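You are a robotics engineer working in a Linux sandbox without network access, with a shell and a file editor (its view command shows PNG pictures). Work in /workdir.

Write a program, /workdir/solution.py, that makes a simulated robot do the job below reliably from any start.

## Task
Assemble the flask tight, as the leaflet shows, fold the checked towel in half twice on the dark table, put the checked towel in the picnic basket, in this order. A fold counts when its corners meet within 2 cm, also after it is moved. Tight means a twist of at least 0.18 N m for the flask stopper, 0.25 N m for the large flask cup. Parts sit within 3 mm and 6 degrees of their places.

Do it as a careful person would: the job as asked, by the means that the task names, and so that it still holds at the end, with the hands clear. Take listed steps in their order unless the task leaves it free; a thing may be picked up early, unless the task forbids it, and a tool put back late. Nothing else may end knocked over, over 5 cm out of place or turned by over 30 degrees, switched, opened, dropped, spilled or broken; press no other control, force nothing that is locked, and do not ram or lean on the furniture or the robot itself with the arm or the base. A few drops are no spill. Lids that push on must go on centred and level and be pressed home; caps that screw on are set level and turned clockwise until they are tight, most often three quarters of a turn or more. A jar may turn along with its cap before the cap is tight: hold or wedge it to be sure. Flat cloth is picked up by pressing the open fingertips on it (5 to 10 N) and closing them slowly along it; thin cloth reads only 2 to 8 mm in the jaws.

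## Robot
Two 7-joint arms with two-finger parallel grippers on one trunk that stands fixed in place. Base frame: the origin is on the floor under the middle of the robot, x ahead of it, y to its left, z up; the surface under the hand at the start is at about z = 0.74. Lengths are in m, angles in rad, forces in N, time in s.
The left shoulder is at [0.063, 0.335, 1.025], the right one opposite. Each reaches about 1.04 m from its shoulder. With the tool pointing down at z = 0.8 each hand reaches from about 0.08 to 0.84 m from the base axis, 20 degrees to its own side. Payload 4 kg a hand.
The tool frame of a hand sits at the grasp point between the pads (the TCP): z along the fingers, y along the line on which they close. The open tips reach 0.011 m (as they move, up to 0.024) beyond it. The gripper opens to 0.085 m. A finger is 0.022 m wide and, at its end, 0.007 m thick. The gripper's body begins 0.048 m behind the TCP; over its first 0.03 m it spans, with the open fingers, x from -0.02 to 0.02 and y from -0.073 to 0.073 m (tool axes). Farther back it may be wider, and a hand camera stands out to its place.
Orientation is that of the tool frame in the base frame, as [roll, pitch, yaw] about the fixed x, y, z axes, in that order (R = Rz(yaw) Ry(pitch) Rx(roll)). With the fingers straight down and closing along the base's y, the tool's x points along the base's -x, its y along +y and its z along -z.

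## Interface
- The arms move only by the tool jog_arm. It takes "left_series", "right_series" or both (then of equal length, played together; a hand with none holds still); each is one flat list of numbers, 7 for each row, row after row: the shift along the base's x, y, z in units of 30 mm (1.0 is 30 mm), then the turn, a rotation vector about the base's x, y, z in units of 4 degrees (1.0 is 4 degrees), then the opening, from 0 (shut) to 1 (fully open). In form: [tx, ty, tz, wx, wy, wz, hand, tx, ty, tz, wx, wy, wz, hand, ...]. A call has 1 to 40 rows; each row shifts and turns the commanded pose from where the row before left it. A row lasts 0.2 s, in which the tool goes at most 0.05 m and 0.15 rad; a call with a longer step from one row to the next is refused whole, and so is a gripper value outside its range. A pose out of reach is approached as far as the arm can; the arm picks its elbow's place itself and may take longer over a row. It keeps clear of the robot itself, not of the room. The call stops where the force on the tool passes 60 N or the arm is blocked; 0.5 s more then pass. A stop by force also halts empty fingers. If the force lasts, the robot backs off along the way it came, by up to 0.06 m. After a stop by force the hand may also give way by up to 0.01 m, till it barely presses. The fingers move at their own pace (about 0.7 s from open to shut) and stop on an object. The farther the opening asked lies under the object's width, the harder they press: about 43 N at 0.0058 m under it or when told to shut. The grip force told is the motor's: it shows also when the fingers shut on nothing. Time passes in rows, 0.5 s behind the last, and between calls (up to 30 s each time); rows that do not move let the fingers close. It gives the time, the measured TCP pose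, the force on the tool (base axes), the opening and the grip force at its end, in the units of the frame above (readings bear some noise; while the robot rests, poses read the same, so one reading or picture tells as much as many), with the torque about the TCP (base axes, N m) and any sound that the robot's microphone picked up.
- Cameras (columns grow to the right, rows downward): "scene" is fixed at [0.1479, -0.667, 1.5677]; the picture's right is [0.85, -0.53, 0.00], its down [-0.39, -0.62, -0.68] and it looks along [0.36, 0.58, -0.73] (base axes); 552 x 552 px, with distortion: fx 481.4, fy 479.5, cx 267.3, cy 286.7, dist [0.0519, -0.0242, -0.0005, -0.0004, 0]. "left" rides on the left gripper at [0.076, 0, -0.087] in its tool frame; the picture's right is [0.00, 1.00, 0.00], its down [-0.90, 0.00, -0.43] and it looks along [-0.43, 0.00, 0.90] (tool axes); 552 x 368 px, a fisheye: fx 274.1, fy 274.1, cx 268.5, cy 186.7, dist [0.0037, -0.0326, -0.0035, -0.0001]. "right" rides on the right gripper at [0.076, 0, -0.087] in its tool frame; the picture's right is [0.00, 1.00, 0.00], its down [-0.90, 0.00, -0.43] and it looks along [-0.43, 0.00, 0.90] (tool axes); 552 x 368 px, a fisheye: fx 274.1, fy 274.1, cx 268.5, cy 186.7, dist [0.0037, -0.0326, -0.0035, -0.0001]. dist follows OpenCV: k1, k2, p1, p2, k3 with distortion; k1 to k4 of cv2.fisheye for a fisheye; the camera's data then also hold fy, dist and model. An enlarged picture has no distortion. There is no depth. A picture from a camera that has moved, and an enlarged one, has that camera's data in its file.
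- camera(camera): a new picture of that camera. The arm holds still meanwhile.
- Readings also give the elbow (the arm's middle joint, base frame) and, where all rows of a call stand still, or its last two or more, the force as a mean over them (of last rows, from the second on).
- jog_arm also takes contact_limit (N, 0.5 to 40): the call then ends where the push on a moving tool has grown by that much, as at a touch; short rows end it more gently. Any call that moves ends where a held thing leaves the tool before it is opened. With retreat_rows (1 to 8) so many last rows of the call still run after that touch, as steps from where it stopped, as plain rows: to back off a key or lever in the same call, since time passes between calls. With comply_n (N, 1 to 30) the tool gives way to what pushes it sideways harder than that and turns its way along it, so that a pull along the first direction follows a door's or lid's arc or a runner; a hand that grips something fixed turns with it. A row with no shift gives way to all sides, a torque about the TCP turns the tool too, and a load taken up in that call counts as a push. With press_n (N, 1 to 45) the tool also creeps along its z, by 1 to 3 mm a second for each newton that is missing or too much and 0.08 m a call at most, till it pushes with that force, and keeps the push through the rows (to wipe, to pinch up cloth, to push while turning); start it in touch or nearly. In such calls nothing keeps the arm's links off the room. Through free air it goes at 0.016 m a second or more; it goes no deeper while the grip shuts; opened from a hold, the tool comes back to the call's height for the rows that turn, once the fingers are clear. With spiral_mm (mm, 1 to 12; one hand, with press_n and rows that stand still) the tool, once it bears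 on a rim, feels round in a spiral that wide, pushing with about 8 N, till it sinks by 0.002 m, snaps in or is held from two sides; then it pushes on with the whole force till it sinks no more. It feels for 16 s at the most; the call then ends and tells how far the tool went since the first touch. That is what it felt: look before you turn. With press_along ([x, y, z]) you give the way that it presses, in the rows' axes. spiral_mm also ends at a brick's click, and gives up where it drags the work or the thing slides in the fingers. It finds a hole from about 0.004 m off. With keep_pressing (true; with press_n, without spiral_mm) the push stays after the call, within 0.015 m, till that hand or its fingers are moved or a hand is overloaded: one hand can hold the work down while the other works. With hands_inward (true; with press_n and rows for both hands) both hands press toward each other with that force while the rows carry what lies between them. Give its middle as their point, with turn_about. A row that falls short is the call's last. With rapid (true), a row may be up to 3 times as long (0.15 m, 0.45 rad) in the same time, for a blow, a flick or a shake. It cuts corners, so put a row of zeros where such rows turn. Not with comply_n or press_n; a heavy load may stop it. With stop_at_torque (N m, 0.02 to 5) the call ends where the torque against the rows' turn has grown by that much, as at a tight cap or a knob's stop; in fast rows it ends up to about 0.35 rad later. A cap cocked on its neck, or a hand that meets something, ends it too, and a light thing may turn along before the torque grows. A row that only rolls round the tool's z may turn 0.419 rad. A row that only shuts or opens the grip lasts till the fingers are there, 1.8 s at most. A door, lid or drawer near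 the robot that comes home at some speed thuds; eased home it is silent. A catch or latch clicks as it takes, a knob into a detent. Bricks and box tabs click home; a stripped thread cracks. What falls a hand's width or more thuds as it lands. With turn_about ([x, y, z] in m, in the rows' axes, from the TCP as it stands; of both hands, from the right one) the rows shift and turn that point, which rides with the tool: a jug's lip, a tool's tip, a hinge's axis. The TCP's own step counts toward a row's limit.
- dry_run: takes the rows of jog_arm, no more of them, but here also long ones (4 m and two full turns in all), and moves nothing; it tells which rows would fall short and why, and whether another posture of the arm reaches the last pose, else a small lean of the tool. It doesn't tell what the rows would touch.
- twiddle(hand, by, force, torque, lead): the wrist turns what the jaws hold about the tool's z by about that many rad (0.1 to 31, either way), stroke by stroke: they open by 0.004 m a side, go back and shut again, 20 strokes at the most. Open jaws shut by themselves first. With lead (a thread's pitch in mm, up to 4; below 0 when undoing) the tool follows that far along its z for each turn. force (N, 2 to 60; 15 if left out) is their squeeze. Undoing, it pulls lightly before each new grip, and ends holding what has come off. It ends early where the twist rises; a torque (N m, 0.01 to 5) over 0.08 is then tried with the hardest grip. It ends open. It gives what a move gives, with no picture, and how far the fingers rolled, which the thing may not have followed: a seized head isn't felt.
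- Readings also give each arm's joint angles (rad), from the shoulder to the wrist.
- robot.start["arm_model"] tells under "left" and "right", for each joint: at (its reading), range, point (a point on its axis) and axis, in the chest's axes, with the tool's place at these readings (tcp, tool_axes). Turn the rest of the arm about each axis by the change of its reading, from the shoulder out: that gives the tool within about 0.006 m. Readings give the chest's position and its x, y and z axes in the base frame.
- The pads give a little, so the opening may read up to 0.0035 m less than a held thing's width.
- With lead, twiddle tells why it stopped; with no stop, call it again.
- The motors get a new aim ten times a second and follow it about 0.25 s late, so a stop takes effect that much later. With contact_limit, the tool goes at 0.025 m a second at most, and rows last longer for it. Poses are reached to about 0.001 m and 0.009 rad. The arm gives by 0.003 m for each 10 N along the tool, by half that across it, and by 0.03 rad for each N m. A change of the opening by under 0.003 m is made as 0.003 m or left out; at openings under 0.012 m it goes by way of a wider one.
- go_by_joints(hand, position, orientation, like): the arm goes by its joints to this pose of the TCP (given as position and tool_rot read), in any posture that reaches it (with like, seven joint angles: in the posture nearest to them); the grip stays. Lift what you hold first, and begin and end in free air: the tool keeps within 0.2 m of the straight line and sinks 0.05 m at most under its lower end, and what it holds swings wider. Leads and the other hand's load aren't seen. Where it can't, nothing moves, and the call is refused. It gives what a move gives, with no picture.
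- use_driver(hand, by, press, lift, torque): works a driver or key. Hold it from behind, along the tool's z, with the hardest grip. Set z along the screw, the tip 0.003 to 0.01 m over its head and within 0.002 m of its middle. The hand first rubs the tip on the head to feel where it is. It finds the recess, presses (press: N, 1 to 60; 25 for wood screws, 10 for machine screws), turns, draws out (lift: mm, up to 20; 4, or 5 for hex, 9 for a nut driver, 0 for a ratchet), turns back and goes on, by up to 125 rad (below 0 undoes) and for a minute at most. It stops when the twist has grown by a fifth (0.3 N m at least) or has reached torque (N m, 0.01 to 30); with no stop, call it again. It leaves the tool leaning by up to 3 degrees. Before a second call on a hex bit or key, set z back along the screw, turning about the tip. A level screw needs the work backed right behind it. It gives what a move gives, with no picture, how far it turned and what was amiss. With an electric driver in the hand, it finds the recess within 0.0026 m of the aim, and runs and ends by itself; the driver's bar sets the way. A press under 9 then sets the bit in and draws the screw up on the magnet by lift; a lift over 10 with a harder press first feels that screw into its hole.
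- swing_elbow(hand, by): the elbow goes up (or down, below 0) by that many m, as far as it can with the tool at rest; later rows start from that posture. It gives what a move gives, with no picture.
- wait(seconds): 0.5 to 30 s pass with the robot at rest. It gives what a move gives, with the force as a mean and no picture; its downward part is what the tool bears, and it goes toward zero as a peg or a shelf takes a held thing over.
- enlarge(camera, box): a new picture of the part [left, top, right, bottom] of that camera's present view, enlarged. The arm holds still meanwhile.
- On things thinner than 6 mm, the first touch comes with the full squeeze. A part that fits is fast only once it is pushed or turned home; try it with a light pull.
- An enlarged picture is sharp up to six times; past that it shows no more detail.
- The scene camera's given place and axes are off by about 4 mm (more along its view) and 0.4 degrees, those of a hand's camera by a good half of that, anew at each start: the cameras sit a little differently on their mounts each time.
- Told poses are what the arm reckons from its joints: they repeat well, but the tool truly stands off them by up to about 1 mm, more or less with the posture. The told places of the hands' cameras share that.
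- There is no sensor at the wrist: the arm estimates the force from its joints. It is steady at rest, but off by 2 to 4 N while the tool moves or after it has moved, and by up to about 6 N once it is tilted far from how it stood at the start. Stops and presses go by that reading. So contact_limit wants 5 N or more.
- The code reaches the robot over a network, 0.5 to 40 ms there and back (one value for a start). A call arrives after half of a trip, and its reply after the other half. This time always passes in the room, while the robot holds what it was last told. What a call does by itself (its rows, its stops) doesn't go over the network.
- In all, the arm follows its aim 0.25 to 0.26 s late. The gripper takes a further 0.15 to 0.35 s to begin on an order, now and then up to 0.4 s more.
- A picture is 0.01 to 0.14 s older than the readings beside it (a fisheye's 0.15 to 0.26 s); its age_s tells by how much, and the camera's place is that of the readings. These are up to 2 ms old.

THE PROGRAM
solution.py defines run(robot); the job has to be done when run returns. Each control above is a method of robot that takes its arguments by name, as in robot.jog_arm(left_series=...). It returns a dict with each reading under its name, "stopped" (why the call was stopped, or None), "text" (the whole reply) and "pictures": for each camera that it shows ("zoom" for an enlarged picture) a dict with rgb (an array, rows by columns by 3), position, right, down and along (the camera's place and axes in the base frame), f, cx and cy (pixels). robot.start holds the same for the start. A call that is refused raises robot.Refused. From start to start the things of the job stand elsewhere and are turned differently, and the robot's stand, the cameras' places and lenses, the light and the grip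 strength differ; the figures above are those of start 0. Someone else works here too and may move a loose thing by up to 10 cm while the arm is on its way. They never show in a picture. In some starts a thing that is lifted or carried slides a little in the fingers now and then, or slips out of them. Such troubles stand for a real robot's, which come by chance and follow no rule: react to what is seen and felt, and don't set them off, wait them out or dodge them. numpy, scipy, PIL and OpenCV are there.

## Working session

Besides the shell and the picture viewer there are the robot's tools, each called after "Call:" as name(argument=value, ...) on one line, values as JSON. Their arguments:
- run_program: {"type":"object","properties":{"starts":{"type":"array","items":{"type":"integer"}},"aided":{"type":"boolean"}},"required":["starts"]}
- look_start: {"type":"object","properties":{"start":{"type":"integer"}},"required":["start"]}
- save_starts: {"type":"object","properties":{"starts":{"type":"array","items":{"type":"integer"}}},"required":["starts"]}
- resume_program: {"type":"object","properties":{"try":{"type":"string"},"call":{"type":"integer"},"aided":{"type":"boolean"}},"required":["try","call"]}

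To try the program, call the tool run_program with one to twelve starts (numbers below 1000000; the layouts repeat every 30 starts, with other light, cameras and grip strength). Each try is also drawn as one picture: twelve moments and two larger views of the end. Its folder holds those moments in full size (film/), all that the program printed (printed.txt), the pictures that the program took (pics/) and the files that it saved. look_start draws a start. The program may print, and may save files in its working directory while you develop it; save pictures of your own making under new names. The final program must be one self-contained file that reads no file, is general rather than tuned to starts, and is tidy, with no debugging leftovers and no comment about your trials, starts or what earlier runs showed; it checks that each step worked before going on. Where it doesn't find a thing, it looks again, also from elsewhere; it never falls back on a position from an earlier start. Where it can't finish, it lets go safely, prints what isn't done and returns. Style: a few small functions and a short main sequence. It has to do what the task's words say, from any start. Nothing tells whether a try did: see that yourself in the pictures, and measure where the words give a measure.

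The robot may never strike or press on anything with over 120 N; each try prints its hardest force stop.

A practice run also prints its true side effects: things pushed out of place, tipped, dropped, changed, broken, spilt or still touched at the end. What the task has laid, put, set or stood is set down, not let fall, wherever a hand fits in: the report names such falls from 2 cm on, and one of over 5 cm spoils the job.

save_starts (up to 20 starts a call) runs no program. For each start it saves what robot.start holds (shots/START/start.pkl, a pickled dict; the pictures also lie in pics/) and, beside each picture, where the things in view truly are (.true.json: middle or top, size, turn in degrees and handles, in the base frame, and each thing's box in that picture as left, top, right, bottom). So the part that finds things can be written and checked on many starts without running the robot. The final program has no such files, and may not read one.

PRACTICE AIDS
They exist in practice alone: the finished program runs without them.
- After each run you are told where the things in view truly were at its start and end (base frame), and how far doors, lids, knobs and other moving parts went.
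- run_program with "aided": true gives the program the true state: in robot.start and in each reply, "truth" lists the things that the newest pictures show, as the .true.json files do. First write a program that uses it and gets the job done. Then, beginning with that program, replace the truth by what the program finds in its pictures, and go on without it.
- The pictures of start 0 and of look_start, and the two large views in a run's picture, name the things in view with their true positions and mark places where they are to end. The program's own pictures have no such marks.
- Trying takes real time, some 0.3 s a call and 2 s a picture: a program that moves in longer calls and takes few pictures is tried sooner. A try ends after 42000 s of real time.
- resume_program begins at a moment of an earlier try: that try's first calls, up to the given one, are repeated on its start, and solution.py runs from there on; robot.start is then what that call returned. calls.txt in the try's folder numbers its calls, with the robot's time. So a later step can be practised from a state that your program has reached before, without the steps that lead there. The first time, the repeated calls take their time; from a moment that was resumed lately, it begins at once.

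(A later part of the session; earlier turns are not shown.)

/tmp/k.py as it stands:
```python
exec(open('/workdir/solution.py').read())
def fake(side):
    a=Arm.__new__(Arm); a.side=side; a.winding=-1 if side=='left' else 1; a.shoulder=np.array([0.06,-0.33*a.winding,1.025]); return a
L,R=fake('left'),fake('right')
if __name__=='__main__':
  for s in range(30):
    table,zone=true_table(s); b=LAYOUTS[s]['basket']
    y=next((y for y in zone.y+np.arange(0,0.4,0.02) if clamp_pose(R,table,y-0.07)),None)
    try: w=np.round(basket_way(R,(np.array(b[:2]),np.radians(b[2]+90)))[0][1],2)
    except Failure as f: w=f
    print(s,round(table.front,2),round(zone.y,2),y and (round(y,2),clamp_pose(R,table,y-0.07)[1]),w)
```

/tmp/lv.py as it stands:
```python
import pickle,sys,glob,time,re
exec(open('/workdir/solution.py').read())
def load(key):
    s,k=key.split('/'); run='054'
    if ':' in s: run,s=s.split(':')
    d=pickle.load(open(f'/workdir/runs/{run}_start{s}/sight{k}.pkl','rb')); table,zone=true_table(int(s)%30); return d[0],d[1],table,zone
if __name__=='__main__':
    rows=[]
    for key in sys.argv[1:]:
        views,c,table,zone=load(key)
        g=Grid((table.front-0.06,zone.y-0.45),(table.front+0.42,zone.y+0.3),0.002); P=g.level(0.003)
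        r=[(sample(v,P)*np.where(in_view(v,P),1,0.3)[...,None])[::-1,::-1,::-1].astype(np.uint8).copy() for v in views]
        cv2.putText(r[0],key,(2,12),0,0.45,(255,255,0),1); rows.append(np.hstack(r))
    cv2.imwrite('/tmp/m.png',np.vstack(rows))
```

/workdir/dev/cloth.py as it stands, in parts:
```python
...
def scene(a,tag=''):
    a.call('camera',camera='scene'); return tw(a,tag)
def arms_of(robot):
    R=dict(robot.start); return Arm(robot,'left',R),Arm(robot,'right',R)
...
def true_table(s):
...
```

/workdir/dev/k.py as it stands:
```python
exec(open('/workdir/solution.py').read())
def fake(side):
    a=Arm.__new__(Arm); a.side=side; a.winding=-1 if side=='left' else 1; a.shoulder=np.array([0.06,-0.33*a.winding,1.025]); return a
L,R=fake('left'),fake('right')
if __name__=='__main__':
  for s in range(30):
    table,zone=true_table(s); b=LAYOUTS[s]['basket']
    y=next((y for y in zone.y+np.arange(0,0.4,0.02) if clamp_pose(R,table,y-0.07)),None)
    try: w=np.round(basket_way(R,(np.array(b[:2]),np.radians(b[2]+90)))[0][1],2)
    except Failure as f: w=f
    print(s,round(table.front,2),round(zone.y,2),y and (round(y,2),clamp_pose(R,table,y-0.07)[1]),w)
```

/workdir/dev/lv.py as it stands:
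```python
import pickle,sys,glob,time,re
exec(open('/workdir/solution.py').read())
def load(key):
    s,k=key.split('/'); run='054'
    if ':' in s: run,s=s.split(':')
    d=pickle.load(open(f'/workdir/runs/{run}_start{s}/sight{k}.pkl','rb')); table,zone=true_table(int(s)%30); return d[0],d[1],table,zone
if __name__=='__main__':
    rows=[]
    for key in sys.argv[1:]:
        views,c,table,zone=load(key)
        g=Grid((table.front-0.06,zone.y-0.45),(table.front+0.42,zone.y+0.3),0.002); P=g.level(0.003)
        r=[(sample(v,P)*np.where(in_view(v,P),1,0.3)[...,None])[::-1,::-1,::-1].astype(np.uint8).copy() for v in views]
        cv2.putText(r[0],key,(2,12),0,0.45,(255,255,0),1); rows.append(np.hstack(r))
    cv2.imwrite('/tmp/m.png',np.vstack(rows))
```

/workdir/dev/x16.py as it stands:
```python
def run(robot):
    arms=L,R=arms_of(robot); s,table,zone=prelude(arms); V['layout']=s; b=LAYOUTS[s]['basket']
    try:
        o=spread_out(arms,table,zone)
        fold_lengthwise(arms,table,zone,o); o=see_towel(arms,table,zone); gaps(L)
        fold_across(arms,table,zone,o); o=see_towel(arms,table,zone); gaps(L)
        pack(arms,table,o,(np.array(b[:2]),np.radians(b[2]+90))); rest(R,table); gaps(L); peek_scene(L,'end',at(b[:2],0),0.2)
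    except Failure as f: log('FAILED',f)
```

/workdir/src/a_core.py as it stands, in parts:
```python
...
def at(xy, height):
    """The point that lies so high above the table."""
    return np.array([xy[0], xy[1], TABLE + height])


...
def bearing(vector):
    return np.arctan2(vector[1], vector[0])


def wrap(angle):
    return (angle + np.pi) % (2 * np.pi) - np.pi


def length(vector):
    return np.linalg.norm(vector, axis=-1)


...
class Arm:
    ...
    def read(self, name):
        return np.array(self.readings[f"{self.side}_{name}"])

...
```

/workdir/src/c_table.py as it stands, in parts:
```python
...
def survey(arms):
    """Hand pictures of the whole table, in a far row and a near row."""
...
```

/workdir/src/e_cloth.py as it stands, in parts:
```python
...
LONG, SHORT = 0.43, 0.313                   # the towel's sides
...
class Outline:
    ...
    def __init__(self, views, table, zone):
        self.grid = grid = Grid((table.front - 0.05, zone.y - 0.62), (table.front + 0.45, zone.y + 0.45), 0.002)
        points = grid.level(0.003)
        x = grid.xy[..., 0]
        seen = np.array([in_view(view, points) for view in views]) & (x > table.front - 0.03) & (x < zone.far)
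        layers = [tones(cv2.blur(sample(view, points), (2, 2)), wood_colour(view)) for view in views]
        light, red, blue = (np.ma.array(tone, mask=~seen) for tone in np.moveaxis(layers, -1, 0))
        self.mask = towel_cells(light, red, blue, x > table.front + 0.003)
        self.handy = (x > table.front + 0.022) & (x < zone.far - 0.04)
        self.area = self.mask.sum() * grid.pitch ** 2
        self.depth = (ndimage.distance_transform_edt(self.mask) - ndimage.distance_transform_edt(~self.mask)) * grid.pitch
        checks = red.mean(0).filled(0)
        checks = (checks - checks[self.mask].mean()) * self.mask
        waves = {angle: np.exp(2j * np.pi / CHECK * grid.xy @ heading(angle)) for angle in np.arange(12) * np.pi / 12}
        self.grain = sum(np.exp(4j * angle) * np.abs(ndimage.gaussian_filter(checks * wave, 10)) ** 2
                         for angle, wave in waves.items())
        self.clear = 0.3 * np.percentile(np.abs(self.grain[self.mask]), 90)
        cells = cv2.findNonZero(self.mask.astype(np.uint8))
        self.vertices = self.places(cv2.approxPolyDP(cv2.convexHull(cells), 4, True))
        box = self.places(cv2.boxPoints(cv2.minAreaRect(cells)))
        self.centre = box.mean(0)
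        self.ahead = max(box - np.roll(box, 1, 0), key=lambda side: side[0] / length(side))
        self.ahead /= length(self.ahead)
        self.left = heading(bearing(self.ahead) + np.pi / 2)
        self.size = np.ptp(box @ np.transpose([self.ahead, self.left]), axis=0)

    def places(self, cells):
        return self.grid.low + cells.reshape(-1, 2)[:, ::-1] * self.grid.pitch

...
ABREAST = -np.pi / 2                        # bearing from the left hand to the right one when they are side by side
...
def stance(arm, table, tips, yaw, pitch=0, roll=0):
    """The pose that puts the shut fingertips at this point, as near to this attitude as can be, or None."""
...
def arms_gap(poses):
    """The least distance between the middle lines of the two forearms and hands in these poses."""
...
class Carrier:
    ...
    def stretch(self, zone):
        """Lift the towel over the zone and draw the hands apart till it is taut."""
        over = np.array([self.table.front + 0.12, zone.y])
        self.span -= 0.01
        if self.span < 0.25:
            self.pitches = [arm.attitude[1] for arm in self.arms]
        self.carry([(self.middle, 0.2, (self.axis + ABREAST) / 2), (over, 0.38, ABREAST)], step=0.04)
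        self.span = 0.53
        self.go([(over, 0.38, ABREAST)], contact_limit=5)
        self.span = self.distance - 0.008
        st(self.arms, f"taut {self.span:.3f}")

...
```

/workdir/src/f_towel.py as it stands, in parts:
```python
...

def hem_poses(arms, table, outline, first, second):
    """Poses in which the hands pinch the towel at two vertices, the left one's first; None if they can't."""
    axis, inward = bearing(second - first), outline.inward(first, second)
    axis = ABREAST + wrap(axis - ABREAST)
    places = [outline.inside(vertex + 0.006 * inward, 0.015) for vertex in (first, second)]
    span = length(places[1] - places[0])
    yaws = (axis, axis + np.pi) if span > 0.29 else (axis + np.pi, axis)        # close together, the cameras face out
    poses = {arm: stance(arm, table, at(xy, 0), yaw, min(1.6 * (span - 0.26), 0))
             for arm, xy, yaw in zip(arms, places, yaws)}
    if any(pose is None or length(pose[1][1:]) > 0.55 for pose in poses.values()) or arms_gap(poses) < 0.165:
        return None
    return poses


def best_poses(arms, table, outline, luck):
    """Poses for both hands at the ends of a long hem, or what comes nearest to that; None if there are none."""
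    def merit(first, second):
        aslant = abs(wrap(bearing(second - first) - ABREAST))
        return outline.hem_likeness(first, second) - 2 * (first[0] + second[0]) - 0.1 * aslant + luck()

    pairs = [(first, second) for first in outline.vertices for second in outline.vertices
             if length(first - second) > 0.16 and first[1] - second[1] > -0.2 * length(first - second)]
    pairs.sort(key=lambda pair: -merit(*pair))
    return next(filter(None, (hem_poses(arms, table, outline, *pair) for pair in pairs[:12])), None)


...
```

```bash
cd /workdir && grep -E "taut|SIGHT" runs/054_start1/log.txt | cut -c1-170; python3 - <<'E'
import json,glob
for s in range(30):
    f=glob.glob(f'/workdir/shots/{s}/pics/*scene.true.json')[0]; d=json.load(open(f)); d=d if isinstance(d,list) else d.get('things',d)
    t=[x for x in d if 'towel' in x['name']]; b=[x for x in d if 'basket' in x['name']]
    print(s,[(x['name'],x.get('size')) for x in t],[x.get('size') for x in b],end=' | ')
print(t)
E
python3 /tmp/lv.py 1/8 1/9; python3 -c "
import cv2; i=cv2.imread('/tmp/m.png'); import numpy as np; cv2.imwrite('/tmp/m.png',cv2.resize(np.hstack([i[:240,:290],i[240:,:290]]),None,fx=2,fy=2,interpolation=cv2.INTER_CUBIC))"
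```

```text
SIGHT 0 size [241. 198.] area 0.175 miss [38, 51, 51, 17] no truth
    taut 0.248 l 2.7/42 r 2.4/30
SIGHT 1 size [164. 413.] area 0.387 miss [44, 16, 73, 15] no truth
    taut 0.504 l 2.7/42 r 2.4/33
SIGHT 2 size [261. 456.] area 0.542 miss [117, 130, 2, 34] no truth
    taut 0.357 l 2.4/42 r 2.7/11
SIGHT 3 size [316. 398.] area 0.497 miss [221, 30, 33, 4] no truth
    taut 0.395 l 2.7/4 r 3.5/4
SIGHT 4 size [302. 407.] area 0.679 miss [103, 47, 4, 3] no truth
    taut 0.361 l 4.1/42 r 2.7/42
SIGHT 5 size [294. 416.] area 0.701 miss [74, 47, 9, 3] no truth
    taut 0.309 l 2.7/38 r 2.4/40
SIGHT 6 size [156. 421.] area 0.376 miss [29, 20, 74, 12] no truth
    taut 0.419 l 3.5/42 r 2.4/32
SIGHT 7 size [236. 432.] area 0.593 miss [38, 26, 10, 64] no truth
    taut 0.372 l 3.5/42 r 2.4/27
SIGHT 8 size [290. 411.] area 0.851 miss [12, 9, 4, 4] no truth
    taut 0.375 l 2.7/42 r 2.4/35
SIGHT 9 size [318. 404.] area 0.932 miss [11, 12, 6, 7] no truth
    taut 0.359 l 3.2/42 r 10.5/39
0 [('checked towel', None)] [[0.195, 0.28]] | 1 [('checked towel', None)] [[0.195, 0.28], [0.205, 0.29, 0.055]] | 2 [('checked towel', None)] [[0.195, 0.28]] | 3 [('checked towel', None)] [[0.195, 0.28], [0.205, 0.29, 0.055]] | 4 [('checked towel', None)] [[0.195, 0.28], [0.205, 0.29, 0.055]] | 5 [('checked towel', None)] [[0.195, 0.28]] | 6 [('checked towel', None)] [[0.195, 0.28]] | 7 [('checked towel', None)] [[0.195, 0.28], [0.205, 0.29, 0.055]] | 8 [('checked towel', None)] [[0.195, 0.28]] | 9 [('checked towel', None)] [[0.195, 0.28]] | 10 [('checked towel', None)] [[0.195, 0.28]] | 11 [('checked towel', None)] [[0.195, 0.28]] | 12 [('checked towel', None)] [[0.195, 0.28], [0.205, 0.29, 0.055]] | 13 [('checked towel', None)] [[0.195, 0.28]] | 14 [('checked towel', None)] [[0.195,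 0.28]] | 15 [('checked towel', None)] [[0.195, 0.28], [0.205, 0.29, 0.055]] | 16 [('checked towel', None)] [[0.195, 0.28], [0.205, 0.29, 0.055]] | 17 [('checked towel', None)] [[0.195, 0.28], [0.205, 0.29, 0.055]] | 18 [('checked towel', None)] [[0.195, 0.28]] | 19 [('checked towel', None)] [[0.195, 0.28]] | 20 [('checked towel', None)] [[0.195, 0.28]] | 21 [('checked towel', None)] [[0.195, 0.28]] | 22 [('checked towel', None)] [[0.195, 0.28], [0.205, 0.29, 0.055]] | 23 [('checked towel', None)] [[0.195, 0.28]] | 24 [('checked towel', None)] [[0.195, 0.28]] | 25 [('checked towel', None)] [[0.195, 0.28], [0.205, 0.29, 0.055]] | 26 [('checked towel', None)] [[0.195, 0.28]] | 27 [('checked towel', None)] [[0.195, 0.28], [0.205, 0.29, 0.055]] | 28 [('checked towel', None)] [[0.195, 0.28]] | 29 [('checked towel', None)] [[0.195, 0.28], [0.205, 0.29, 0.055]] | [{'name': 'checked towel', 'centre': [0.39, -0.349, 0.763], 'corners': [[0.287, -0.265, 0.743], [0.283, -0.375, 0.761], [0.461, -0.457, 0.741], [0.491, -0.313, 0.756]], 'top_z': 0.815, 'own_corners': [[0.41, -0.282, 0.741], [0.461, -0.457, 0.741], [0.375, -0.369, 0.815], [0.358, -0.236, 0.741]], 'lies_open': 0.26, 'box': [284, 188, 386, 288]}]
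```

View /tmp/m.png

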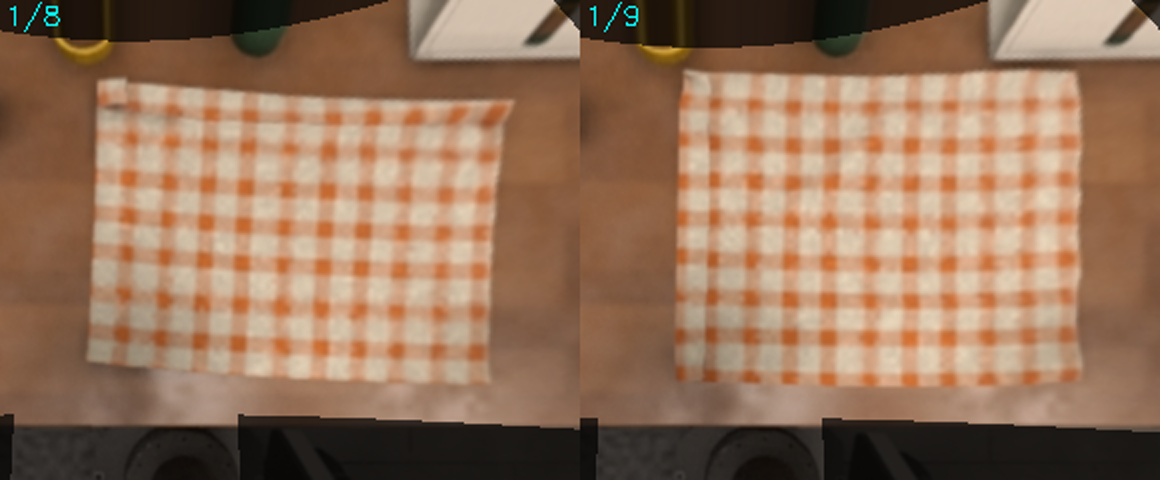

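```bash
cd /workdir && python3 - <<'E'
s=open('src/f_towel.py').read()
a=s.index("    span = length(places[1] - places[0])"); b=s.index("    if any(pose is None or length(pose[1][1:])")
s=s[:a]+'''    long_hem = length(second - first) > SHORT + 0.035       # only that may get a crease along it
    yaws = (axis, axis + np.pi) if long_hem else (axis + np.pi / 2,) * 2
    poses = {arm: stance(arm, table, at(xy, 0), yaw) for arm, xy, yaw in zip(arms, places, yaws)}
'''+s[b:]
s=s.replace("length(first - second) > 0.16","length(first - second) > 0.2")
open('src/f_towel.py','w').write(s)
s=open('src/e_cloth.py').read()
s=s.replace('''        if self.span < 0.25:
            self.pitches = [arm.attitude[1] for arm in self.arms]
''','')
open('src/e_cloth.py','w').write(s)
E
./mk.sh dev/layouts.py dev/cloth.py dev/x16.py
cat > /tmp/t.py <<'E'
import sys; sys.path.insert(0,'/tmp')
from k import *
arms=L,R
for s in (5,10,12,13,19,23):
    table,zone=true_table(s); print(s,round(table.front,2),np.round(zone,2))
    for side in (1,-1):
      for back in (0.04,0.07):
        a,b=np.array([table.front+0.022,zone.y+side*0.14]),np.array([zone.far-back,zone.y+side*0.14]); r=[]
        for p in((a,b),(b,a)):
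            axis=ABREAST+wrap(bearing(p[1]-p[0])-ABREAST)
            q={arm:stance(arm,table,at(xy,0),axis+np.pi/2) for arm,xy in zip(arms,p)}
            r.append('-' if any(v is None for v in q.values()) else (round(arms_gap(q),3),[np.round(v[1][1:],1).tolist() for v in q.values()]))
        print('   ',side,back,*r)
E
python3 /tmp/t.py
```

```text
5 0.33 [0.69 0.03]
    1 0.04 (np.float64(0.144), [[-0.0, -0.0], [-0.0, -0.3]]) (np.float64(0.149), [[-0.0, 0.3], [-0.0, -0.0]])
    1 0.07 (np.float64(0.183), [[-0.0, -0.0], [0.1, -0.1]]) (np.float64(0.179), [[-0.0, -0.0], [-0.0, -0.0]])
    -1 0.04 (np.float64(0.148), [[-0.0, -0.0], [-0.0, -0.3]]) (np.float64(0.144), [[-0.0, 0.3], [-0.0, -0.0]])
    -1 0.07 (np.float64(0.177), [[-0.0, -0.0], [-0.0, -0.0]]) (np.float64(0.171), [[-0.0, -0.0], [-0.0, -0.0]])
10 0.33 [0.63 0.14]
    1 0.04 (np.float64(0.15), [[-0.0, -0.0], [0.2, -0.3]]) (np.float64(0.117), [[-0.0, 0.3], [-0.0, -0.0]])
    1 0.07 (np.float64(0.153), [[-0.0, -0.0], [0.2, -0.2]]) (np.float64(0.145), [[-0.0, 0.1], [-0.0, -0.0]])
    -1 0.04 (np.float64(0.112), [[-0.0, -0.0], [-0.0, -0.3]]) (np.float64(0.112), [[-0.0, 0.3], [-0.0, -0.0]])
    -1 0.07 (np.float64(0.138), [[-0.0, -0.0], [-0.0, -0.1]]) (np.float64(0.138), [[-0.0, 0.1], [-0.0, -0.0]])
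12 0.28 [0.63 0.  ]
    1 0.04 (np.float64(0.166), [[-0.0, -0.0], [0.1, -0.3]]) (np.float64(0.164), [[0.1, 0.3], [-0.0, -0.0]])
    1 0.07 (np.float64(0.172), [[-0.0, -0.0], [-0.0, -0.1]]) (np.float64(0.181), [[-0.0, 0.1], [-0.0, -0.0]])
    -1 0.04 (np.float64(0.164), [[-0.0, -0.0], [0.1, -0.3]]) (np.float64(0.166), [[0.1, 0.3], [-0.0, -0.0]])
    -1 0.07 (np.float64(0.181), [[-0.0, -0.0], [-0.0, -0.1]]) (np.float64(0.172), [[-0.0, 0.1], [-0.0, -0.0]])
13 0.38 [0.7 0.1]
    1 0.04 (np.float64(0.159), [[-0.0, -0.0], [0.2, -0.3]]) (np.float64(0.118), [[-0.0, 0.3], [-0.0, -0.0]])
    1 0.07 (np.float64(0.162), [[-0.0, -0.0], [0.2, -0.2]]) (np.float64(0.141), [[-0.0, 0.1], [-0.0, -0.0]])
    -1 0.04 (np.float64(0.114), [[-0.0, -0.0], [-0.0, -0.3]]) (np.float64(0.113), [[-0.0, 0.3], [-0.0, -0.0]])
    -1 0.07 (np.float64(0.136), [[-0.0, -0.0], [-0.0, -0.1]]) (np.float64(0.134), [[-0.0, 0.1], [-0.0, -0.0]])
19 0.28 [0.59 0.  ]
    1 0.04 (np.float64(0.097), [[-0.0, -0.0], [-0.0, -0.4]]) (np.float64(0.1), [[-0.1, 0.4], [-0.0, -0.0]])
    1 0.07 (np.float64(0.15), [[-0.0, -0.0], [-0.0, -0.1]]) (np.float64(0.158), [[-0.0, 0.1], [-0.0, -0.0]])
    -1 0.04 (np.float64(0.1), [[-0.0, -0.0], [-0.1, -0.4]]) (np.float64(0.097), [[-0.0, 0.4], [-0.0, -0.0]])
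    -1 0.07 (np.float64(0.158), [[-0.0, -0.0], [-0.0, -0.1]]) (np.float64(0.15), [[-0.0, 0.1], [-0.0, -0.0]])
23 0.33 [0.67 0.  ]
    1 0.04 (np.float64(0.134), [[-0.0, -0.0], [-0.0, -0.3]]) (np.float64(0.18), [[0.2, 0.2], [-0.0, -0.0]])
    1 0.07 (np.float64(0.154), [[-0.0, -0.0], [-0.0, -0.1]]) (np.float64(0.162), [[-0.0, 0.1], [-0.0, -0.0]])
    -1 0.04 (np.float64(0.139), [[-0.0, -0.0], [-0.0, -0.3]]) (np.float64(0.134), [[-0.0, 0.3], [-0.0, -0.0]])
    -1 0.07 (np.float64(0.162), [[-0.0, -0.0], [-0.0, -0.1]]) (np.float64(0.154), [[-0.0, 0.1], [-0.0, -0.0]])
```

```bash
cd /workdir && python3 - <<'E'
s=open('src/f_towel.py').read()
a=s.index("def hem_poses"); b=s.index("def best_poses")
s=s[:a]+'''def hem_poses(arms, table, outline, first, second):
    """Poses in which the hands pinch the towel at two vertices, the left one's first; None if they can't.
    Jaws that close across a hem crease it, so they close along whatever may be a short hem if they can."""
    axis, inward = ABREAST + wrap(bearing(second - first) - ABREAST), outline.inward(first, second)
    places = [outline.inside(vertex + 0.006 * inward, 0.015) for vertex in (first, second)]
    across, along = (axis, axis + np.pi), (axis + np.pi / 2,) * 2
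    for yaws, pitch in ((across if length(second - first) > SHORT + 0.035 else along, 0), (across, 0.35)):
        poses = {arm: stance(arm, table, at(xy, 0), yaw, pitch) for arm, xy, yaw in zip(arms, places, yaws)}
        if (all(pose is not None and length(pose[1][1:]) < 0.55 for pose in poses.values())
                and length(places[1] - places[0]) > 0.18 and arms_gap(poses) > 0.17):
            return poses
    return None


'''+s[b:]
open('src/f_towel.py','w').write(s)
s=open('src/e_cloth.py').read()
s=s.replace('''        self.span -= 0.01
''','''        self.span -= 0.01
        if self.span < SHORT:
            self.pitches = [arm.attitude[1] for arm in self.arms]
''').replace("(x < zone.far - 0.04)","(x < zone.far - 0.05)")
open('src/e_cloth.py','w').write(s)
E
./mk.sh dev/layouts.py dev/cloth.py dev/x16.py
cat > /tmp/t.py <<'E'
import sys; sys.path.insert(0,'/tmp')
from k import *
arms=L,R
class O:
    def inward(s,a,b): return np.array([0,-side])
    def inside(s,p,i): return p
for s in range(30):
    table,zone=true_table(s); r=''
    for side in (1,-1):
        a,b=np.array([table.front+0.022,zone.y+side*0.14]),np.array([zone.far-0.05,zone.y+side*0.14])
        r+=''.join('.x'[hem_poses(arms,table,O(),*p) is not None] for p in((a,b),(b,a)))+' '
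    print(s,r,end='| ')
E
python3 /tmp/t.py
cat > dev/x17.py <<'E'
def run(robot):
    arms=arms_of(robot); views=survey(arms); pickle.dump(views,open('survey.pkl','wb'))
E
./mk.sh dev/layouts.py dev/cloth.py dev/x17.py
```

```text
0 xx xx | 1 xx xx | 2 xx xx | 3 xx xx | 4 xx xx | 5 xx xx | 6 xx xx | 7 x. .x | 8 xx xx | 9 xx xx | 10 x. xx | 11 xx xx | 12 xx xx | 13 x. xx | 14 xx xx | 15 xx xx | 16 xx xx | 17 xx xx | 18 xx xx | 19 xx xx | 20 xx xx | 21 xx xx | 22 x. .x | 23 xx xx | 24 xx xx | 25 xx xx | 26 xx xx | 27 xx xx | 28 xx xx | 29 xx xx | 
```

Call:
run_program(starts=[30,31,32,33,34,35,36,37,38,39])

```text
start 30: the program ran to its end; ended at 35 s after 29 calls; force stops 0; side effects: none; picture: runs/055_start30/film.png
truly, at the start (base frame, m): tea flask middle [0.455, 0.419, 0.821], turned 79.0 degrees; cork sleeve middle [0.827, 0.21, 0.77], turned 154.0 degrees; grip band middle [0.553, 0.471, 0.749], turned -159.0 degrees; shoulder ring middle [0.58, 0.103, 0.745], turned -107.0 degrees; leaf infuser middle [0.772, 0.399, 0.765], turned -30.0 degrees; stopper seal middle [0.671, 0.438, 0.746], turned -28.0 degrees; small flask cup middle [0.574, 0.295, 0.764], turned -39.0 degrees; flask stopper middle [0.437, 0.157, 0.751], turned 141.0 degrees; large flask cup middle [0.476, 0.258, 0.771], turned -36.0 degrees; checked towel middle [0.52, -0.082, 0.762], its own corners [[0.526, -0.019, 0.741], [0.616, -0.112, 0.78], [0.513, -0.101, 0.795], [0.446, 0.011, 0.741]], 22% lying open; dark table top [0.63, 0.46, 0.74], turned -90.0 degrees; picnic basket top [0.552, -0.383, 0.745], turned -97.0 degrees; yellow vented lid middle [0.465, 0.64, 0.75], turned -90.0 degrees; flask leaflet middle [0.811, -0.099, 0.883], turned -88.0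 degrees; airlock bell middle [0.56, 0.65, 0.755], turned -90.0 degrees; red airlock middle [0.68, 0.593, 0.778], turned -90.0 degrees
truly, at the end (base frame, m): tea flask middle [0.455, 0.419, 0.821], turned 79.0 degrees; cork sleeve middle [0.827, 0.21, 0.77], turned 154.0 degrees; grip band middle [0.553, 0.471, 0.749], turned -159.0 degrees; shoulder ring middle [0.58, 0.103, 0.745], turned -107.0 degrees; leaf infuser middle [0.772, 0.399, 0.765], turned -30.0 degrees; stopper seal middle [0.671, 0.438, 0.746], turned -28.0 degrees; small flask cup middle [0.574, 0.295, 0.764], turned -39.0 degrees; flask stopper middle [0.437, 0.157, 0.751], turned 141.0 degrees; large flask cup middle [0.476, 0.258, 0.771], turned -36.0 degrees; checked towel middle [0.52, -0.082, 0.762], its own corners [[0.526, -0.019, 0.741], [0.616, -0.112, 0.78], [0.513, -0.101, 0.795], [0.446, 0.011, 0.741]], 22% lying open; dark table top [0.63, 0.46, 0.74], turned -90.0 degrees; picnic basket top [0.552, -0.383, 0.745], turned -97.0 degrees; yellow vented lid middle [0.465, 0.64, 0.75], turned -90.0 degrees; airlock bell middle [0.56, 0.65, 0.755], turned -90.0 degrees; red vented lid middle [0.465, 0.715, 0.75], turned -90.0 degrees; airlock bell middle [0.56, 0.72, 0.755], turned -90.0 degrees

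start 31: the program ran to its end; ended at 31 s after 29 calls; force stops 0; side effects: none; picture: runs/055_start31/film.png
truly, at the start (base frame, m): tea flask middle [0.44, 0.211, 0.821], turned 138.0 degrees; cork sleeve middle [0.559, 0.097, 0.77], turned 79.0 degrees; grip band middle [0.665, 0.183, 0.749], turned 174.0 degrees; shoulder ring middle [0.39, 0.114, 0.745], turned 108.0 degrees; leaf infuser middle [0.386, -0.065, 0.765], turned -173.0 degrees; stopper seal middle [0.5, -0.141, 0.746], turned 47.0 degrees; small flask cup middle [0.373, -0.194, 0.764], turned -40.0 degrees; flask stopper middle [0.64, -0.054, 0.751], turned 54.0 degrees; large flask cup middle [0.544, -0.048, 0.771], turned 141.0 degrees; checked towel middle [0.413, -0.38, 0.762], its own corners [[0.421, -0.325, 0.741], [0.503, -0.482, 0.748], [0.432, -0.397, 0.789], [0.371, -0.274, 0.741]], 27% lying open; dark table top [0.53, 0.16, 0.74], turned -90.0 degrees; picnic basket top [0.5, -0.69, 0.745], turned -90.0 degrees; flask leaflet middle [0.714, -0.353, 0.883], turned -89.0 degrees
truly, at the end (base frame, m): tea flask middle [0.44, 0.211, 0.821], turned 138.0 degrees; cork sleeve middle [0.559, 0.097, 0.77], turned 79.0 degrees; grip band middle [0.665, 0.183, 0.749], turned 174.0 degrees; shoulder ring middle [0.39, 0.114, 0.745], turned 108.0 degrees; leaf infuser middle [0.386, -0.065, 0.765], turned -173.0 degrees; stopper seal middle [0.5, -0.141, 0.746], turned 47.0 degrees; small flask cup middle [0.373, -0.194, 0.764], turned -40.0 degrees; flask stopper middle [0.64, -0.054, 0.751], turned 54.0 degrees; large flask cup middle [0.544, -0.048, 0.771], turned 141.0 degrees; checked towel middle [0.413, -0.38, 0.762], its own corners [[0.421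, -0.325, 0.741], [0.503, -0.482, 0.748], [0.432, -0.397, 0.789], [0.371, -0.274, 0.741]], 27% lying open; dark table top [0.53, 0.16, 0.74], turned -90.0 degrees; picnic basket top [0.5, -0.69, 0.745], turned -90.0 degrees; bottle stand middle [0.47, 0.69, 0.755], turned -90.0 degrees; airlock bell middle [0.46, 0.49, 0.755], turned -90.0 degrees; fermenting leaflet middle [0.704, 0.69, 0.88], turned -90.0 degrees; blue vented lid middle [0.365, 0.49, 0.75], turned -90.0 degrees

start 32: the program ran to its end; ended at 32 s after 29 calls; force stops 0; side effects: none; picture: runs/055_start32/film.png
truly, at the start (base frame, m): tea flask middle [0.514, 0.281, 0.821], turned 170.0 degrees; cork sleeve middle [0.651, 0.192, 0.77], turned -117.0 degrees; grip band middle [0.392, 0.292, 0.749], turned -10.0 degrees; shoulder ring middle [0.513, 0.378, 0.745], turned 99.0 degrees; leaf infuser middle [0.707, 0.432, 0.765], turned 135.0 degrees; stopper seal middle [0.559, 0.093, 0.746], turned -3.0 degrees; small flask cup middle [0.542, 0.171, 0.764], turned -117.0 degrees; flask stopper middle [0.611, 0.275, 0.751], turned -125.0 degrees; large flask cup middle [0.635, 0.383, 0.771], turned -4.0 degrees; checked towel middle [0.547, -0.132, 0.762], its own corners [[0.534, -0.098, 0.741], [0.655, -0.196, 0.772], [0.568, -0.145, 0.798], [0.458, -0.041, 0.741]], 23% lying open; dark table top [0.58, 0.41, 0.74], turned -90.0 degrees; picnic basket top [0.512, -0.433, 0.745], turned -93.0 degrees; flask leaflet middle [0.757, -0.14, 0.883], turned -89.0 degrees
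truly, at the end (base frame, m): tea flask middle [0.514, 0.281, 0.821], turned 170.0 degrees; cork sleeve middle [0.651, 0.192, 0.77], turned -117.0 degrees; grip band middle [0.392, 0.292, 0.749], turned -10.0 degrees; shoulder ring middle [0.513, 0.378, 0.745], turned 99.0 degrees; leaf infuser middle [0.707, 0.432, 0.765], turned 135.0 degrees; stopper seal middle [0.559, 0.093, 0.746], turned -3.0 degrees; small flask cup middle [0.542, 0.171, 0.764], turned -117.0 degrees; flask stopper middle [0.611, 0.275, 0.751], turned -125.0 degrees; large flask cup middle [0.635, 0.383, 0.771], turned -4.0 degrees; checked towel middle [0.547, -0.132, 0.762], its own corners [[0.534, -0.098, 0.741], [0.655, -0.196, 0.772], [0.568, -0.145, 0.798], [0.458, -0.041, 0.741]], 23% lying open; dark table top [0.58, 0.41, 0.74], turned -90.0 degrees; picnic basket top [0.512, -0.433, 0.745], turned -93.0 degrees; airlock bell middle [0.51, 0.6, 0.755], turned -90.0 degrees; yellow vented lid middle [0.415, 0.59, 0.75], turned -90.0 degrees; airlock bell middle [0.51, 0.67, 0.755], turned -90.0 degrees; red vented lid middle [0.415, 0.665, 0.75], turned -90.0 degrees

start 33: the program ran to its end; ended at 32 s after 29 calls; force stops 0; side effects: none; picture: runs/055_start33/film.png
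truly, at the start (base frame, m): tea flask middle [0.535, 0.273, 0.821], turned 65.0 degrees; cork sleeve middle [0.649, 0.305, 0.77], turned -178.0 degrees; grip band middle [0.628, 0.193, 0.749], turned 81.0 degrees; shoulder ring middle [0.503, 0.511, 0.745], turned -120.0 degrees; leaf infuser middle [0.59, 0.445, 0.765], turned 166.0 degrees; stopper seal middle [0.469, 0.398, 0.746], turned 34.0 degrees; small flask cup middle [0.37, 0.303, 0.764], turned 58.0 degrees; flask stopper middle [0.521, 0.116, 0.751], turned 111.0 degrees; large flask cup middle [0.665, 0.379, 0.771], turned -89.0 degrees; checked towel middle [0.439, -0.036, 0.764], its own corners [[0.468, 0.02, 0.741], [0.533, -0.089, 0.752], [0.464, -0.063, 0.797], [0.417, 0.072, 0.741]], 24% lying open; dark table top [0.53, 0.46, 0.74], turned -90.0 degrees; picnic basket top [0.468, -0.342, 0.745], turned -86.0 degrees; flask leaflet middle [0.714, -0.074, 0.883], turned -90.0 degrees; picnic basket middle [0.468, -0.342, 0.767], turned -86.0 degrees; red airlock middle [0.58, 0.593, 0.778], turned -90.0 degrees
truly, at the end (base frame, m): tea flask middle [0.535, 0.273, 0.821], turned 65.0 degrees; cork sleeve middle [0.649, 0.305, 0.77], turned -178.0 degrees; grip band middle [0.628, 0.193, 0.749], turned 81.0 degrees; shoulder ring middle [0.503, 0.511, 0.745], turned -120.0 degrees; leaf infuser middle [0.59, 0.445, 0.765], turned 166.0 degrees; stopper seal middle [0.469, 0.398, 0.746], turned 34.0 degrees; small flask cup middle [0.37, 0.303, 0.764], turned 58.0 degrees; flask stopper middle [0.521, 0.116, 0.751], turned 111.0 degrees; large flask cup middle [0.665, 0.379, 0.771], turned -89.0 degrees; checked towel middle [0.439, -0.036, 0.764], its own corners [[0.468, 0.02, 0.741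], [0.533, -0.089, 0.752], [0.464, -0.063, 0.797], [0.417, 0.072, 0.741]], 24% lying open; dark table top [0.53, 0.46, 0.74], turned -90.0 degrees; picnic basket top [0.468, -0.342, 0.745], turned -86.0 degrees; red airlock middle [0.58, 0.593, 0.778], turned -90.0 degrees; airlock bell middle [0.46, 0.65, 0.755], turned -90.0 degrees; blue airlock middle [0.58, 0.655, 0.778], turned -90.0 degrees; yellow vented lid middle [0.365, 0.64, 0.75], turned -90.0 degrees

start 34: the program ran to its end; ended at 31 s after 29 calls; force stops 0; side effects: none; picture: runs/055_start34/film.png
truly, at the start (base frame, m): tea flask middle [0.519, 0.052, 0.821], turned 13.0 degrees; cork sleeve middle [0.485, 0.484, 0.77], turned -128.0 degrees; grip band middle [0.765, 0.199, 0.749], turned 159.0 degrees; shoulder ring middle [0.507, 0.333, 0.745], turned -98.0 degrees; leaf infuser middle [0.662, 0.467, 0.765], turned 103.0 degrees; stopper seal middle [0.594, 0.399, 0.746], turned 12.0 degrees; small flask cup middle [0.387, 0.069, 0.764], turned 96.0 degrees; flask stopper middle [0.407, 0.133, 0.751], turned -156.0 degrees; large flask cup middle [0.517, 0.198, 0.771], turned 49.0 degrees; checked towel middle [0.461, -0.112, 0.761], its own corners [[0.455, -0.082, 0.741], [0.551, -0.152, 0.779], [0.477, -0.147, 0.805], [0.409, -0.007, 0.741]], 24% lying open; dark table top [0.58, 0.41, 0.74], turned -90.0 degrees; picnic basket top [0.5, -0.412, 0.745], turned -81.0 degrees; flask leaflet middle [0.764, -0.115, 0.883], turned -90.0 degrees; picnic basket middle [0.5, -0.412, 0.767], turned -81.0 degrees
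truly, at the end (base frame, m): tea flask middle [0.519, 0.052, 0.821], turned 13.0 degrees; cork sleeve middle [0.485, 0.484, 0.77], turned -128.0 degrees; grip band middle [0.765, 0.199, 0.749], turned 159.0 degrees; shoulder ring middle [0.507, 0.333, 0.745], turned -98.0 degrees; leaf infuser middle [0.662, 0.467, 0.765], turned 103.0 degrees; stopper seal middle [0.594, 0.399, 0.746], turned 12.0 degrees; small flask cup middle [0.387, 0.069, 0.764], turned 96.0 degrees; flask stopper middle [0.407, 0.133, 0.751], turned -156.0 degrees; large flask cup middle [0.517, 0.198, 0.771], turned 49.0 degrees; checked towel middle [0.461, -0.112, 0.761], its own corners [[0.455, -0.082, 0.741], [0.551, -0.152, 0.779], [0.477, -0.147, 0.805], [0.409, -0.007, 0.741]], 24% lying open; dark table top [0.58, 0.41, 0.74], turned -90.0 degrees; picnic basket top [0.5, -0.412, 0.745], turned -81.0 degrees; airlock bell middle [0.51, 0.6, 0.755], turned -90.0 degrees; yellow vented lid middle [0.415, 0.59, 0.75], turned -90.0 degrees; airlock bell middle [0.51, 0.67, 0.755], turned -90.0 degrees; red vented lid middle [0.415, 0.665, 0.75], turned -90.0 degrees

start 35: the program ran to its end; ended at 33 s after 29 calls; force stops 0; side effects: none; picture: runs/055_start35/film.png
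truly, at the start (base frame, m): tea flask middle [0.534, 0.405, 0.821], turned -8.0 degrees; cork sleeve middle [0.585, 0.504, 0.77], turned -12.0 degrees; grip band middle [0.622, 0.143, 0.749], turned 65.0 degrees; shoulder ring middle [0.427, 0.197, 0.745], turned 148.0 degrees; leaf infuser middle [0.373, 0.299, 0.765], turned -19.0 degrees; stopper seal middle [0.422, 0.514, 0.746], turned -91.0 degrees; small flask cup middle [0.521, 0.198, 0.764], turned 144.0 degrees; flask stopper middle [0.553, 0.302, 0.751], turned 146.0 degrees; large flask cup middle [0.665, 0.379, 0.771], turned 161.0 degrees; checked towel middle [0.468, -0.068, 0.761], its own corners [[0.465, -0.03, 0.741], [0.571, -0.124, 0.749], [0.481, -0.083, 0.791], [0.399, 0.047, 0.741]], 25% lying open; picnic basket top [0.579, -0.356, 0.745], turned -95.0 degrees
truly, at the end (base frame, m): tea flask middle [0.534, 0.405, 0.821], turned -8.0 degrees; cork sleeve middle [0.585, 0.504, 0.77], turned -12.0 degrees; grip band middle [0.622, 0.143, 0.749], turned 65.0 degrees; shoulder ring middle [0.427, 0.197, 0.745], turned 148.0 degrees; leaf infuser middle [0.373, 0.299, 0.765], turned -19.0 degrees; stopper seal middle [0.422, 0.514, 0.746], turned -91.0 degrees; small flask cup middle [0.521, 0.198, 0.764], turned 144.0 degrees; flask stopper middle [0.553, 0.302, 0.751], turned 146.0 degrees; large flask cup middle [0.665, 0.379, 0.771], turned 161.0 degrees; checked towel middle [0.468, -0.068, 0.761], its own corners [[0.465, -0.03, 0.741], [0.571, -0.124, 0.749], [0.481, -0.083, 0.791], [0.399, 0.047, 0.741]], 25% lying open; dark table top [0.58, 0.51, 0.74], turned -90.0 degrees; picnic basket top [0.579, -0.356, 0.745], turned -95.0 degrees; airlock bell middle [0.51, 0.7, 0.755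], turned -90.0 degrees; yellow vented lid middle [0.415, 0.69, 0.75], turned -90.0 degrees; red airlock middle [0.63, 0.643, 0.778], turned -90.0 degrees; blue airlock middle [0.63, 0.705, 0.778], turned -90.0 degrees

start 36: the program ran to its end; ended at 33 s after 29 calls; force stops 0; side effects: none; picture: runs/055_start36/film.png
truly, at the start (base frame, m): tea flask middle [0.483, 0.269, 0.821], turned 83.0 degrees; cork sleeve middle [0.581, 0.053, 0.77], turned 155.0 degrees; grip band middle [0.545, 0.166, 0.749], turned 58.0 degrees; shoulder ring middle [0.406, 0.109, 0.745], turned 71.0 degrees; leaf infuser middle [0.567, 0.341, 0.765], turned -3.0 degrees; stopper seal middle [0.632, 0.254, 0.746], turned 144.0 degrees; small flask cup middle [0.743, 0.338, 0.764], turned -61.0 degrees; flask stopper middle [0.377, 0.404, 0.751], turned 16.0 degrees; large flask cup middle [0.661, 0.437, 0.771], turned -54.0 degrees; checked towel middle [0.48, -0.183, 0.764], its own corners [[0.508, -0.128, 0.741], [0.524, -0.313, 0.741], [0.484, -0.196, 0.784], [0.456, -0.056, 0.741]], 25% lying open; dark table top [0.58, 0.41, 0.74], turned -90.0 degrees; picnic basket top [0.587, -0.452, 0.745], turned -95.0 degrees; flask leaflet middle [0.733, -0.094, 0.883], turned -96.0 degrees
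truly, at the end (base frame, m): tea flask middle [0.483, 0.269, 0.821], turned 83.0 degrees; cork sleeve middle [0.581, 0.053, 0.77], turned 155.0 degrees; grip band middle [0.545, 0.166, 0.749], turned 58.0 degrees; shoulder ring middle [0.406, 0.109, 0.745], turned 71.0 degrees; leaf infuser middle [0.567, 0.341, 0.765], turned -3.0 degrees; stopper seal middle [0.632, 0.254, 0.746], turned 144.0 degrees; small flask cup middle [0.743, 0.338, 0.764], turned -61.0 degrees; flask stopper middle [0.377, 0.404, 0.751], turned 16.0 degrees; large flask cup middle [0.661, 0.437, 0.771], turned -54.0 degrees; checked towel middle [0.48, -0.183, 0.764], its own corners [[0.508, -0.128, 0.741], [0.524, -0.313, 0.741], [0.484, -0.196, 0.784], [0.456, -0.056, 0.741]], 25% lying open; dark table top [0.58, 0.41, 0.74], turned -90.0 degrees; picnic basket top [0.587, -0.452, 0.745], turned -95.0 degrees; airlock bell middle [0.51, 0.6, 0.755], turned -90.0 degrees; yellow vented lid middle [0.415, 0.59, 0.75], turned -90.0 degrees; airlock bell middle [0.51, 0.67, 0.755], turned -90.0 degrees; red vented lid middle [0.415, 0.665, 0.75], turned -90.0 degrees

start 37: the program ran to its end; ended at 32 s after 29 calls; force stops 0; side effects: none; picture: runs/055_start37/film.png
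truly, at the start (base frame, m): tea flask middle [0.526, 0.276, 0.821], turned 170.0 degrees; cork sleeve middle [0.703, 0.437, 0.77], turned -129.0 degrees; grip band middle [0.592, 0.077, 0.749], turned -5.0 degrees; shoulder ring middle [0.563, 0.407, 0.745], turned -90.0 degrees; leaf infuser middle [0.567, 0.17, 0.765], turned 34.0 degrees; stopper seal middle [0.713, 0.228, 0.746], turned -50.0 degrees; small flask cup middle [0.435, 0.221, 0.764], turned 76.0 degrees; flask stopper middle [0.453, 0.395, 0.751], turned -16.0 degrees; large flask cup middle [0.622, 0.29, 0.771], turned 111.0 degrees; checked towel middle [0.568, -0.093, 0.763], its own corners [[0.565, -0.031, 0.741], [0.672, -0.103, 0.776], [0.576, -0.101, 0.803], [0.492, -0.006, 0.741]], 22% lying open; dark table top [0.63, 0.46, 0.74], turned -90.0 degrees; picnic basket top [0.551, -0.37, 0.745], turned -86.0 degrees; flask leaflet middle [0.809, -0.057, 0.883], turned -90.0 degrees; picnic basket middle [0.551, -0.37, 0.767], turned -86.0 degrees
truly, at the end (base frame, m): tea flask middle [0.526, 0.276, 0.821], turned 170.0 degrees; cork sleeve middle [0.703, 0.437, 0.77], turned -129.0 degrees; grip band middle [0.592, 0.077, 0.749], turned -5.0 degrees; shoulder ring middle [0.563, 0.407, 0.745], turned -90.0 degrees; leaf infuser middle [0.567, 0.17, 0.765], turned 34.0 degrees; stopper seal middle [0.713, 0.228, 0.746], turned -50.0 degrees; small flask cup middle [0.435, 0.221, 0.764], turned 76.0 degrees; flask stopper middle [0.453, 0.395, 0.751], turned -16.0 degrees; large flask cup middle [0.622, 0.29, 0.771], turned 111.0 degrees; checked towel middle [0.568, -0.093, 0.763], its own corners [[0.565, -0.031, 0.741], [0.672, -0.103, 0.776], [0.576, -0.101, 0.803], [0.492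, -0.006, 0.741]], 22% lying open; dark table top [0.63, 0.46, 0.74], turned -90.0 degrees; picnic basket top [0.551, -0.37, 0.745], turned -86.0 degrees; yellow vented lid middle [0.465, 0.64, 0.75], turned -90.0 degrees; airlock bell middle [0.56, 0.65, 0.755], turned -90.0 degrees; red vented lid middle [0.465, 0.715, 0.75], turned -90.0 degrees; airlock bell middle [0.56, 0.72, 0.755], turned -90.0 degrees

start 38: the program ran to its end; ended at 33 s after 29 calls; force stops 0; side effects: none; picture: runs/055_start38/film.png
truly, at the start (base frame, m): tea flask middle [0.517, 0.285, 0.821], turned -152.0 degrees; cork sleeve middle [0.658, 0.515, 0.77], turned 53.0 degrees; grip band middle [0.492, 0.154, 0.749], turned 80.0 degrees; shoulder ring middle [0.517, 0.507, 0.745], turned 157.0 degrees; leaf infuser middle [0.593, 0.41, 0.765], turned -35.0 degrees; stopper seal middle [0.434, 0.341, 0.746], turned 5.0 degrees; small flask cup middle [0.602, 0.123, 0.764], turned 174.0 degrees; flask stopper middle [0.602, 0.279, 0.751], turned -54.0 degrees; large flask cup middle [0.421, 0.45, 0.771], turned -73.0 degrees; checked towel middle [0.537, -0.03, 0.764], its own corners [[0.537, 0.011, 0.741], [0.627, -0.073, 0.774], [0.541, -0.035, 0.796], [0.461, 0.062, 0.741]], 22% lying open; dark table top [0.58, 0.51, 0.74], turned -90.0 degrees; picnic basket top [0.501, -0.314, 0.745], turned -87.0 degrees; flask leaflet middle [0.755, -0.058, 0.883], turned -90.0 degrees; picnic basket middle [0.501, -0.314, 0.767], turned -87.0 degrees
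truly, at the end (base frame, m): tea flask middle [0.517, 0.285, 0.821], turned -152.0 degrees; cork sleeve middle [0.658, 0.515, 0.77], turned 53.0 degrees; grip band middle [0.492, 0.154, 0.749], turned 80.0 degrees; shoulder ring middle [0.517, 0.507, 0.745], turned 157.0 degrees; leaf infuser middle [0.593, 0.41, 0.765], turned -35.0 degrees; stopper seal middle [0.434, 0.341, 0.746], turned 5.0 degrees; small flask cup middle [0.602, 0.123, 0.764], turned 174.0 degrees; flask stopper middle [0.602, 0.279, 0.751], turned -54.0 degrees; large flask cup middle [0.421, 0.45, 0.771], turned -73.0 degrees; checked towel middle [0.537, -0.03, 0.764], its own corners [[0.537, 0.011, 0.741], [0.627, -0.073, 0.774], [0.541, -0.035, 0.796], [0.461, 0.062, 0.741]], 22% lying open; dark table top [0.58, 0.51, 0.74], turned -90.0 degrees; picnic basket top [0.501, -0.314, 0.745], turned -87.0 degrees; airlock bell middle [0.51, 0.7, 0.755], turned -90.0 degrees; yellow vented lid middle [0.415, 0.69, 0.75], turned -90.0 degrees; red airlock middle [0.63, 0.643, 0.778], turned -90.0 degrees; picnic basket middle [0.501, -0.314, 0.767], turned -87.0 degrees

start 39: the program ran to its end; ended at 32 s after 29 calls; force stops 0; side effects: none; picture: runs/055_start39/film.png
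truly, at the start (base frame, m): tea flask middle [0.755, 0.295, 0.821], turned 164.0 degrees; cork sleeve middle [0.644, 0.451, 0.77], turned -117.0 degrees; grip band middle [0.453, 0.292, 0.749], turned -87.0 degrees; shoulder ring middle [0.481, 0.078, 0.745], turned 1.0 degrees; leaf infuser middle [0.556, -0.004, 0.765], turned -19.0 degrees; stopper seal middle [0.473, 0.384, 0.746], turned 42.0 degrees; small flask cup middle [0.574, 0.334, 0.764], turned -129.0 degrees; flask stopper middle [0.544, 0.22, 0.751], turned 132.0 degrees; large flask cup middle [0.597, 0.106, 0.771], turned 83.0 degrees; checked towel middle [0.528, -0.172, 0.763], its own corners [[0.547, -0.108, 0.741], [0.615, -0.27, 0.776], [0.547, -0.176, 0.793], [0.495, -0.063, 0.741]], 25% lying open; dark table top [0.58, 0.41, 0.74], turned -90.0 degrees; picnic basket top [0.564, -0.42, 0.745], turned -90.0 degrees; flask leaflet middle [0.762, -0.076, 0.883], turned -90.0 degrees; picnic basket middle [0.564, -0.42, 0.767], turned -90.0 degrees; red airlock middle [0.63, 0.543, 0.778], turned -90.0 degrees
truly, at the end (base frame, m): tea flask middle [0.755, 0.295, 0.821], turned 164.0 degrees; cork sleeve middle [0.644, 0.451, 0.77], turned -117.0 degrees; grip band middle [0.453, 0.292, 0.749], turned -87.0 degrees; shoulder ring middle [0.481, 0.078, 0.745], turned 1.0 degrees; leaf infuser middle [0.556, -0.004, 0.765], turned -19.0 degrees; stopper seal middle [0.473, 0.384, 0.746], turned 42.0 degrees; small flask cup middle [0.574, 0.334, 0.764], turned -129.0 degrees; flask stopper middle [0.544, 0.22, 0.751], turned 132.0 degrees; large flask cup middle [0.597, 0.106, 0.771], turned 83.0 degrees; checked towel middle [0.528, -0.172, 0.763], its own corners [[0.547, -0.108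, 0.741], [0.615, -0.27, 0.776], [0.547, -0.176, 0.793], [0.495, -0.063, 0.741]], 25% lying open; dark table top [0.58, 0.41, 0.74], turned -90.0 degrees; picnic basket top [0.564, -0.42, 0.745], turned -90.0 degrees; airlock bell middle [0.51, 0.6, 0.755], turned -90.0 degrees; yellow vented lid middle [0.415, 0.59, 0.75], turned -90.0 degrees; airlock bell middle [0.51, 0.67, 0.755], turned -90.0 degrees; red vented lid middle [0.415, 0.665, 0.75], turned -90.0 degrees
```

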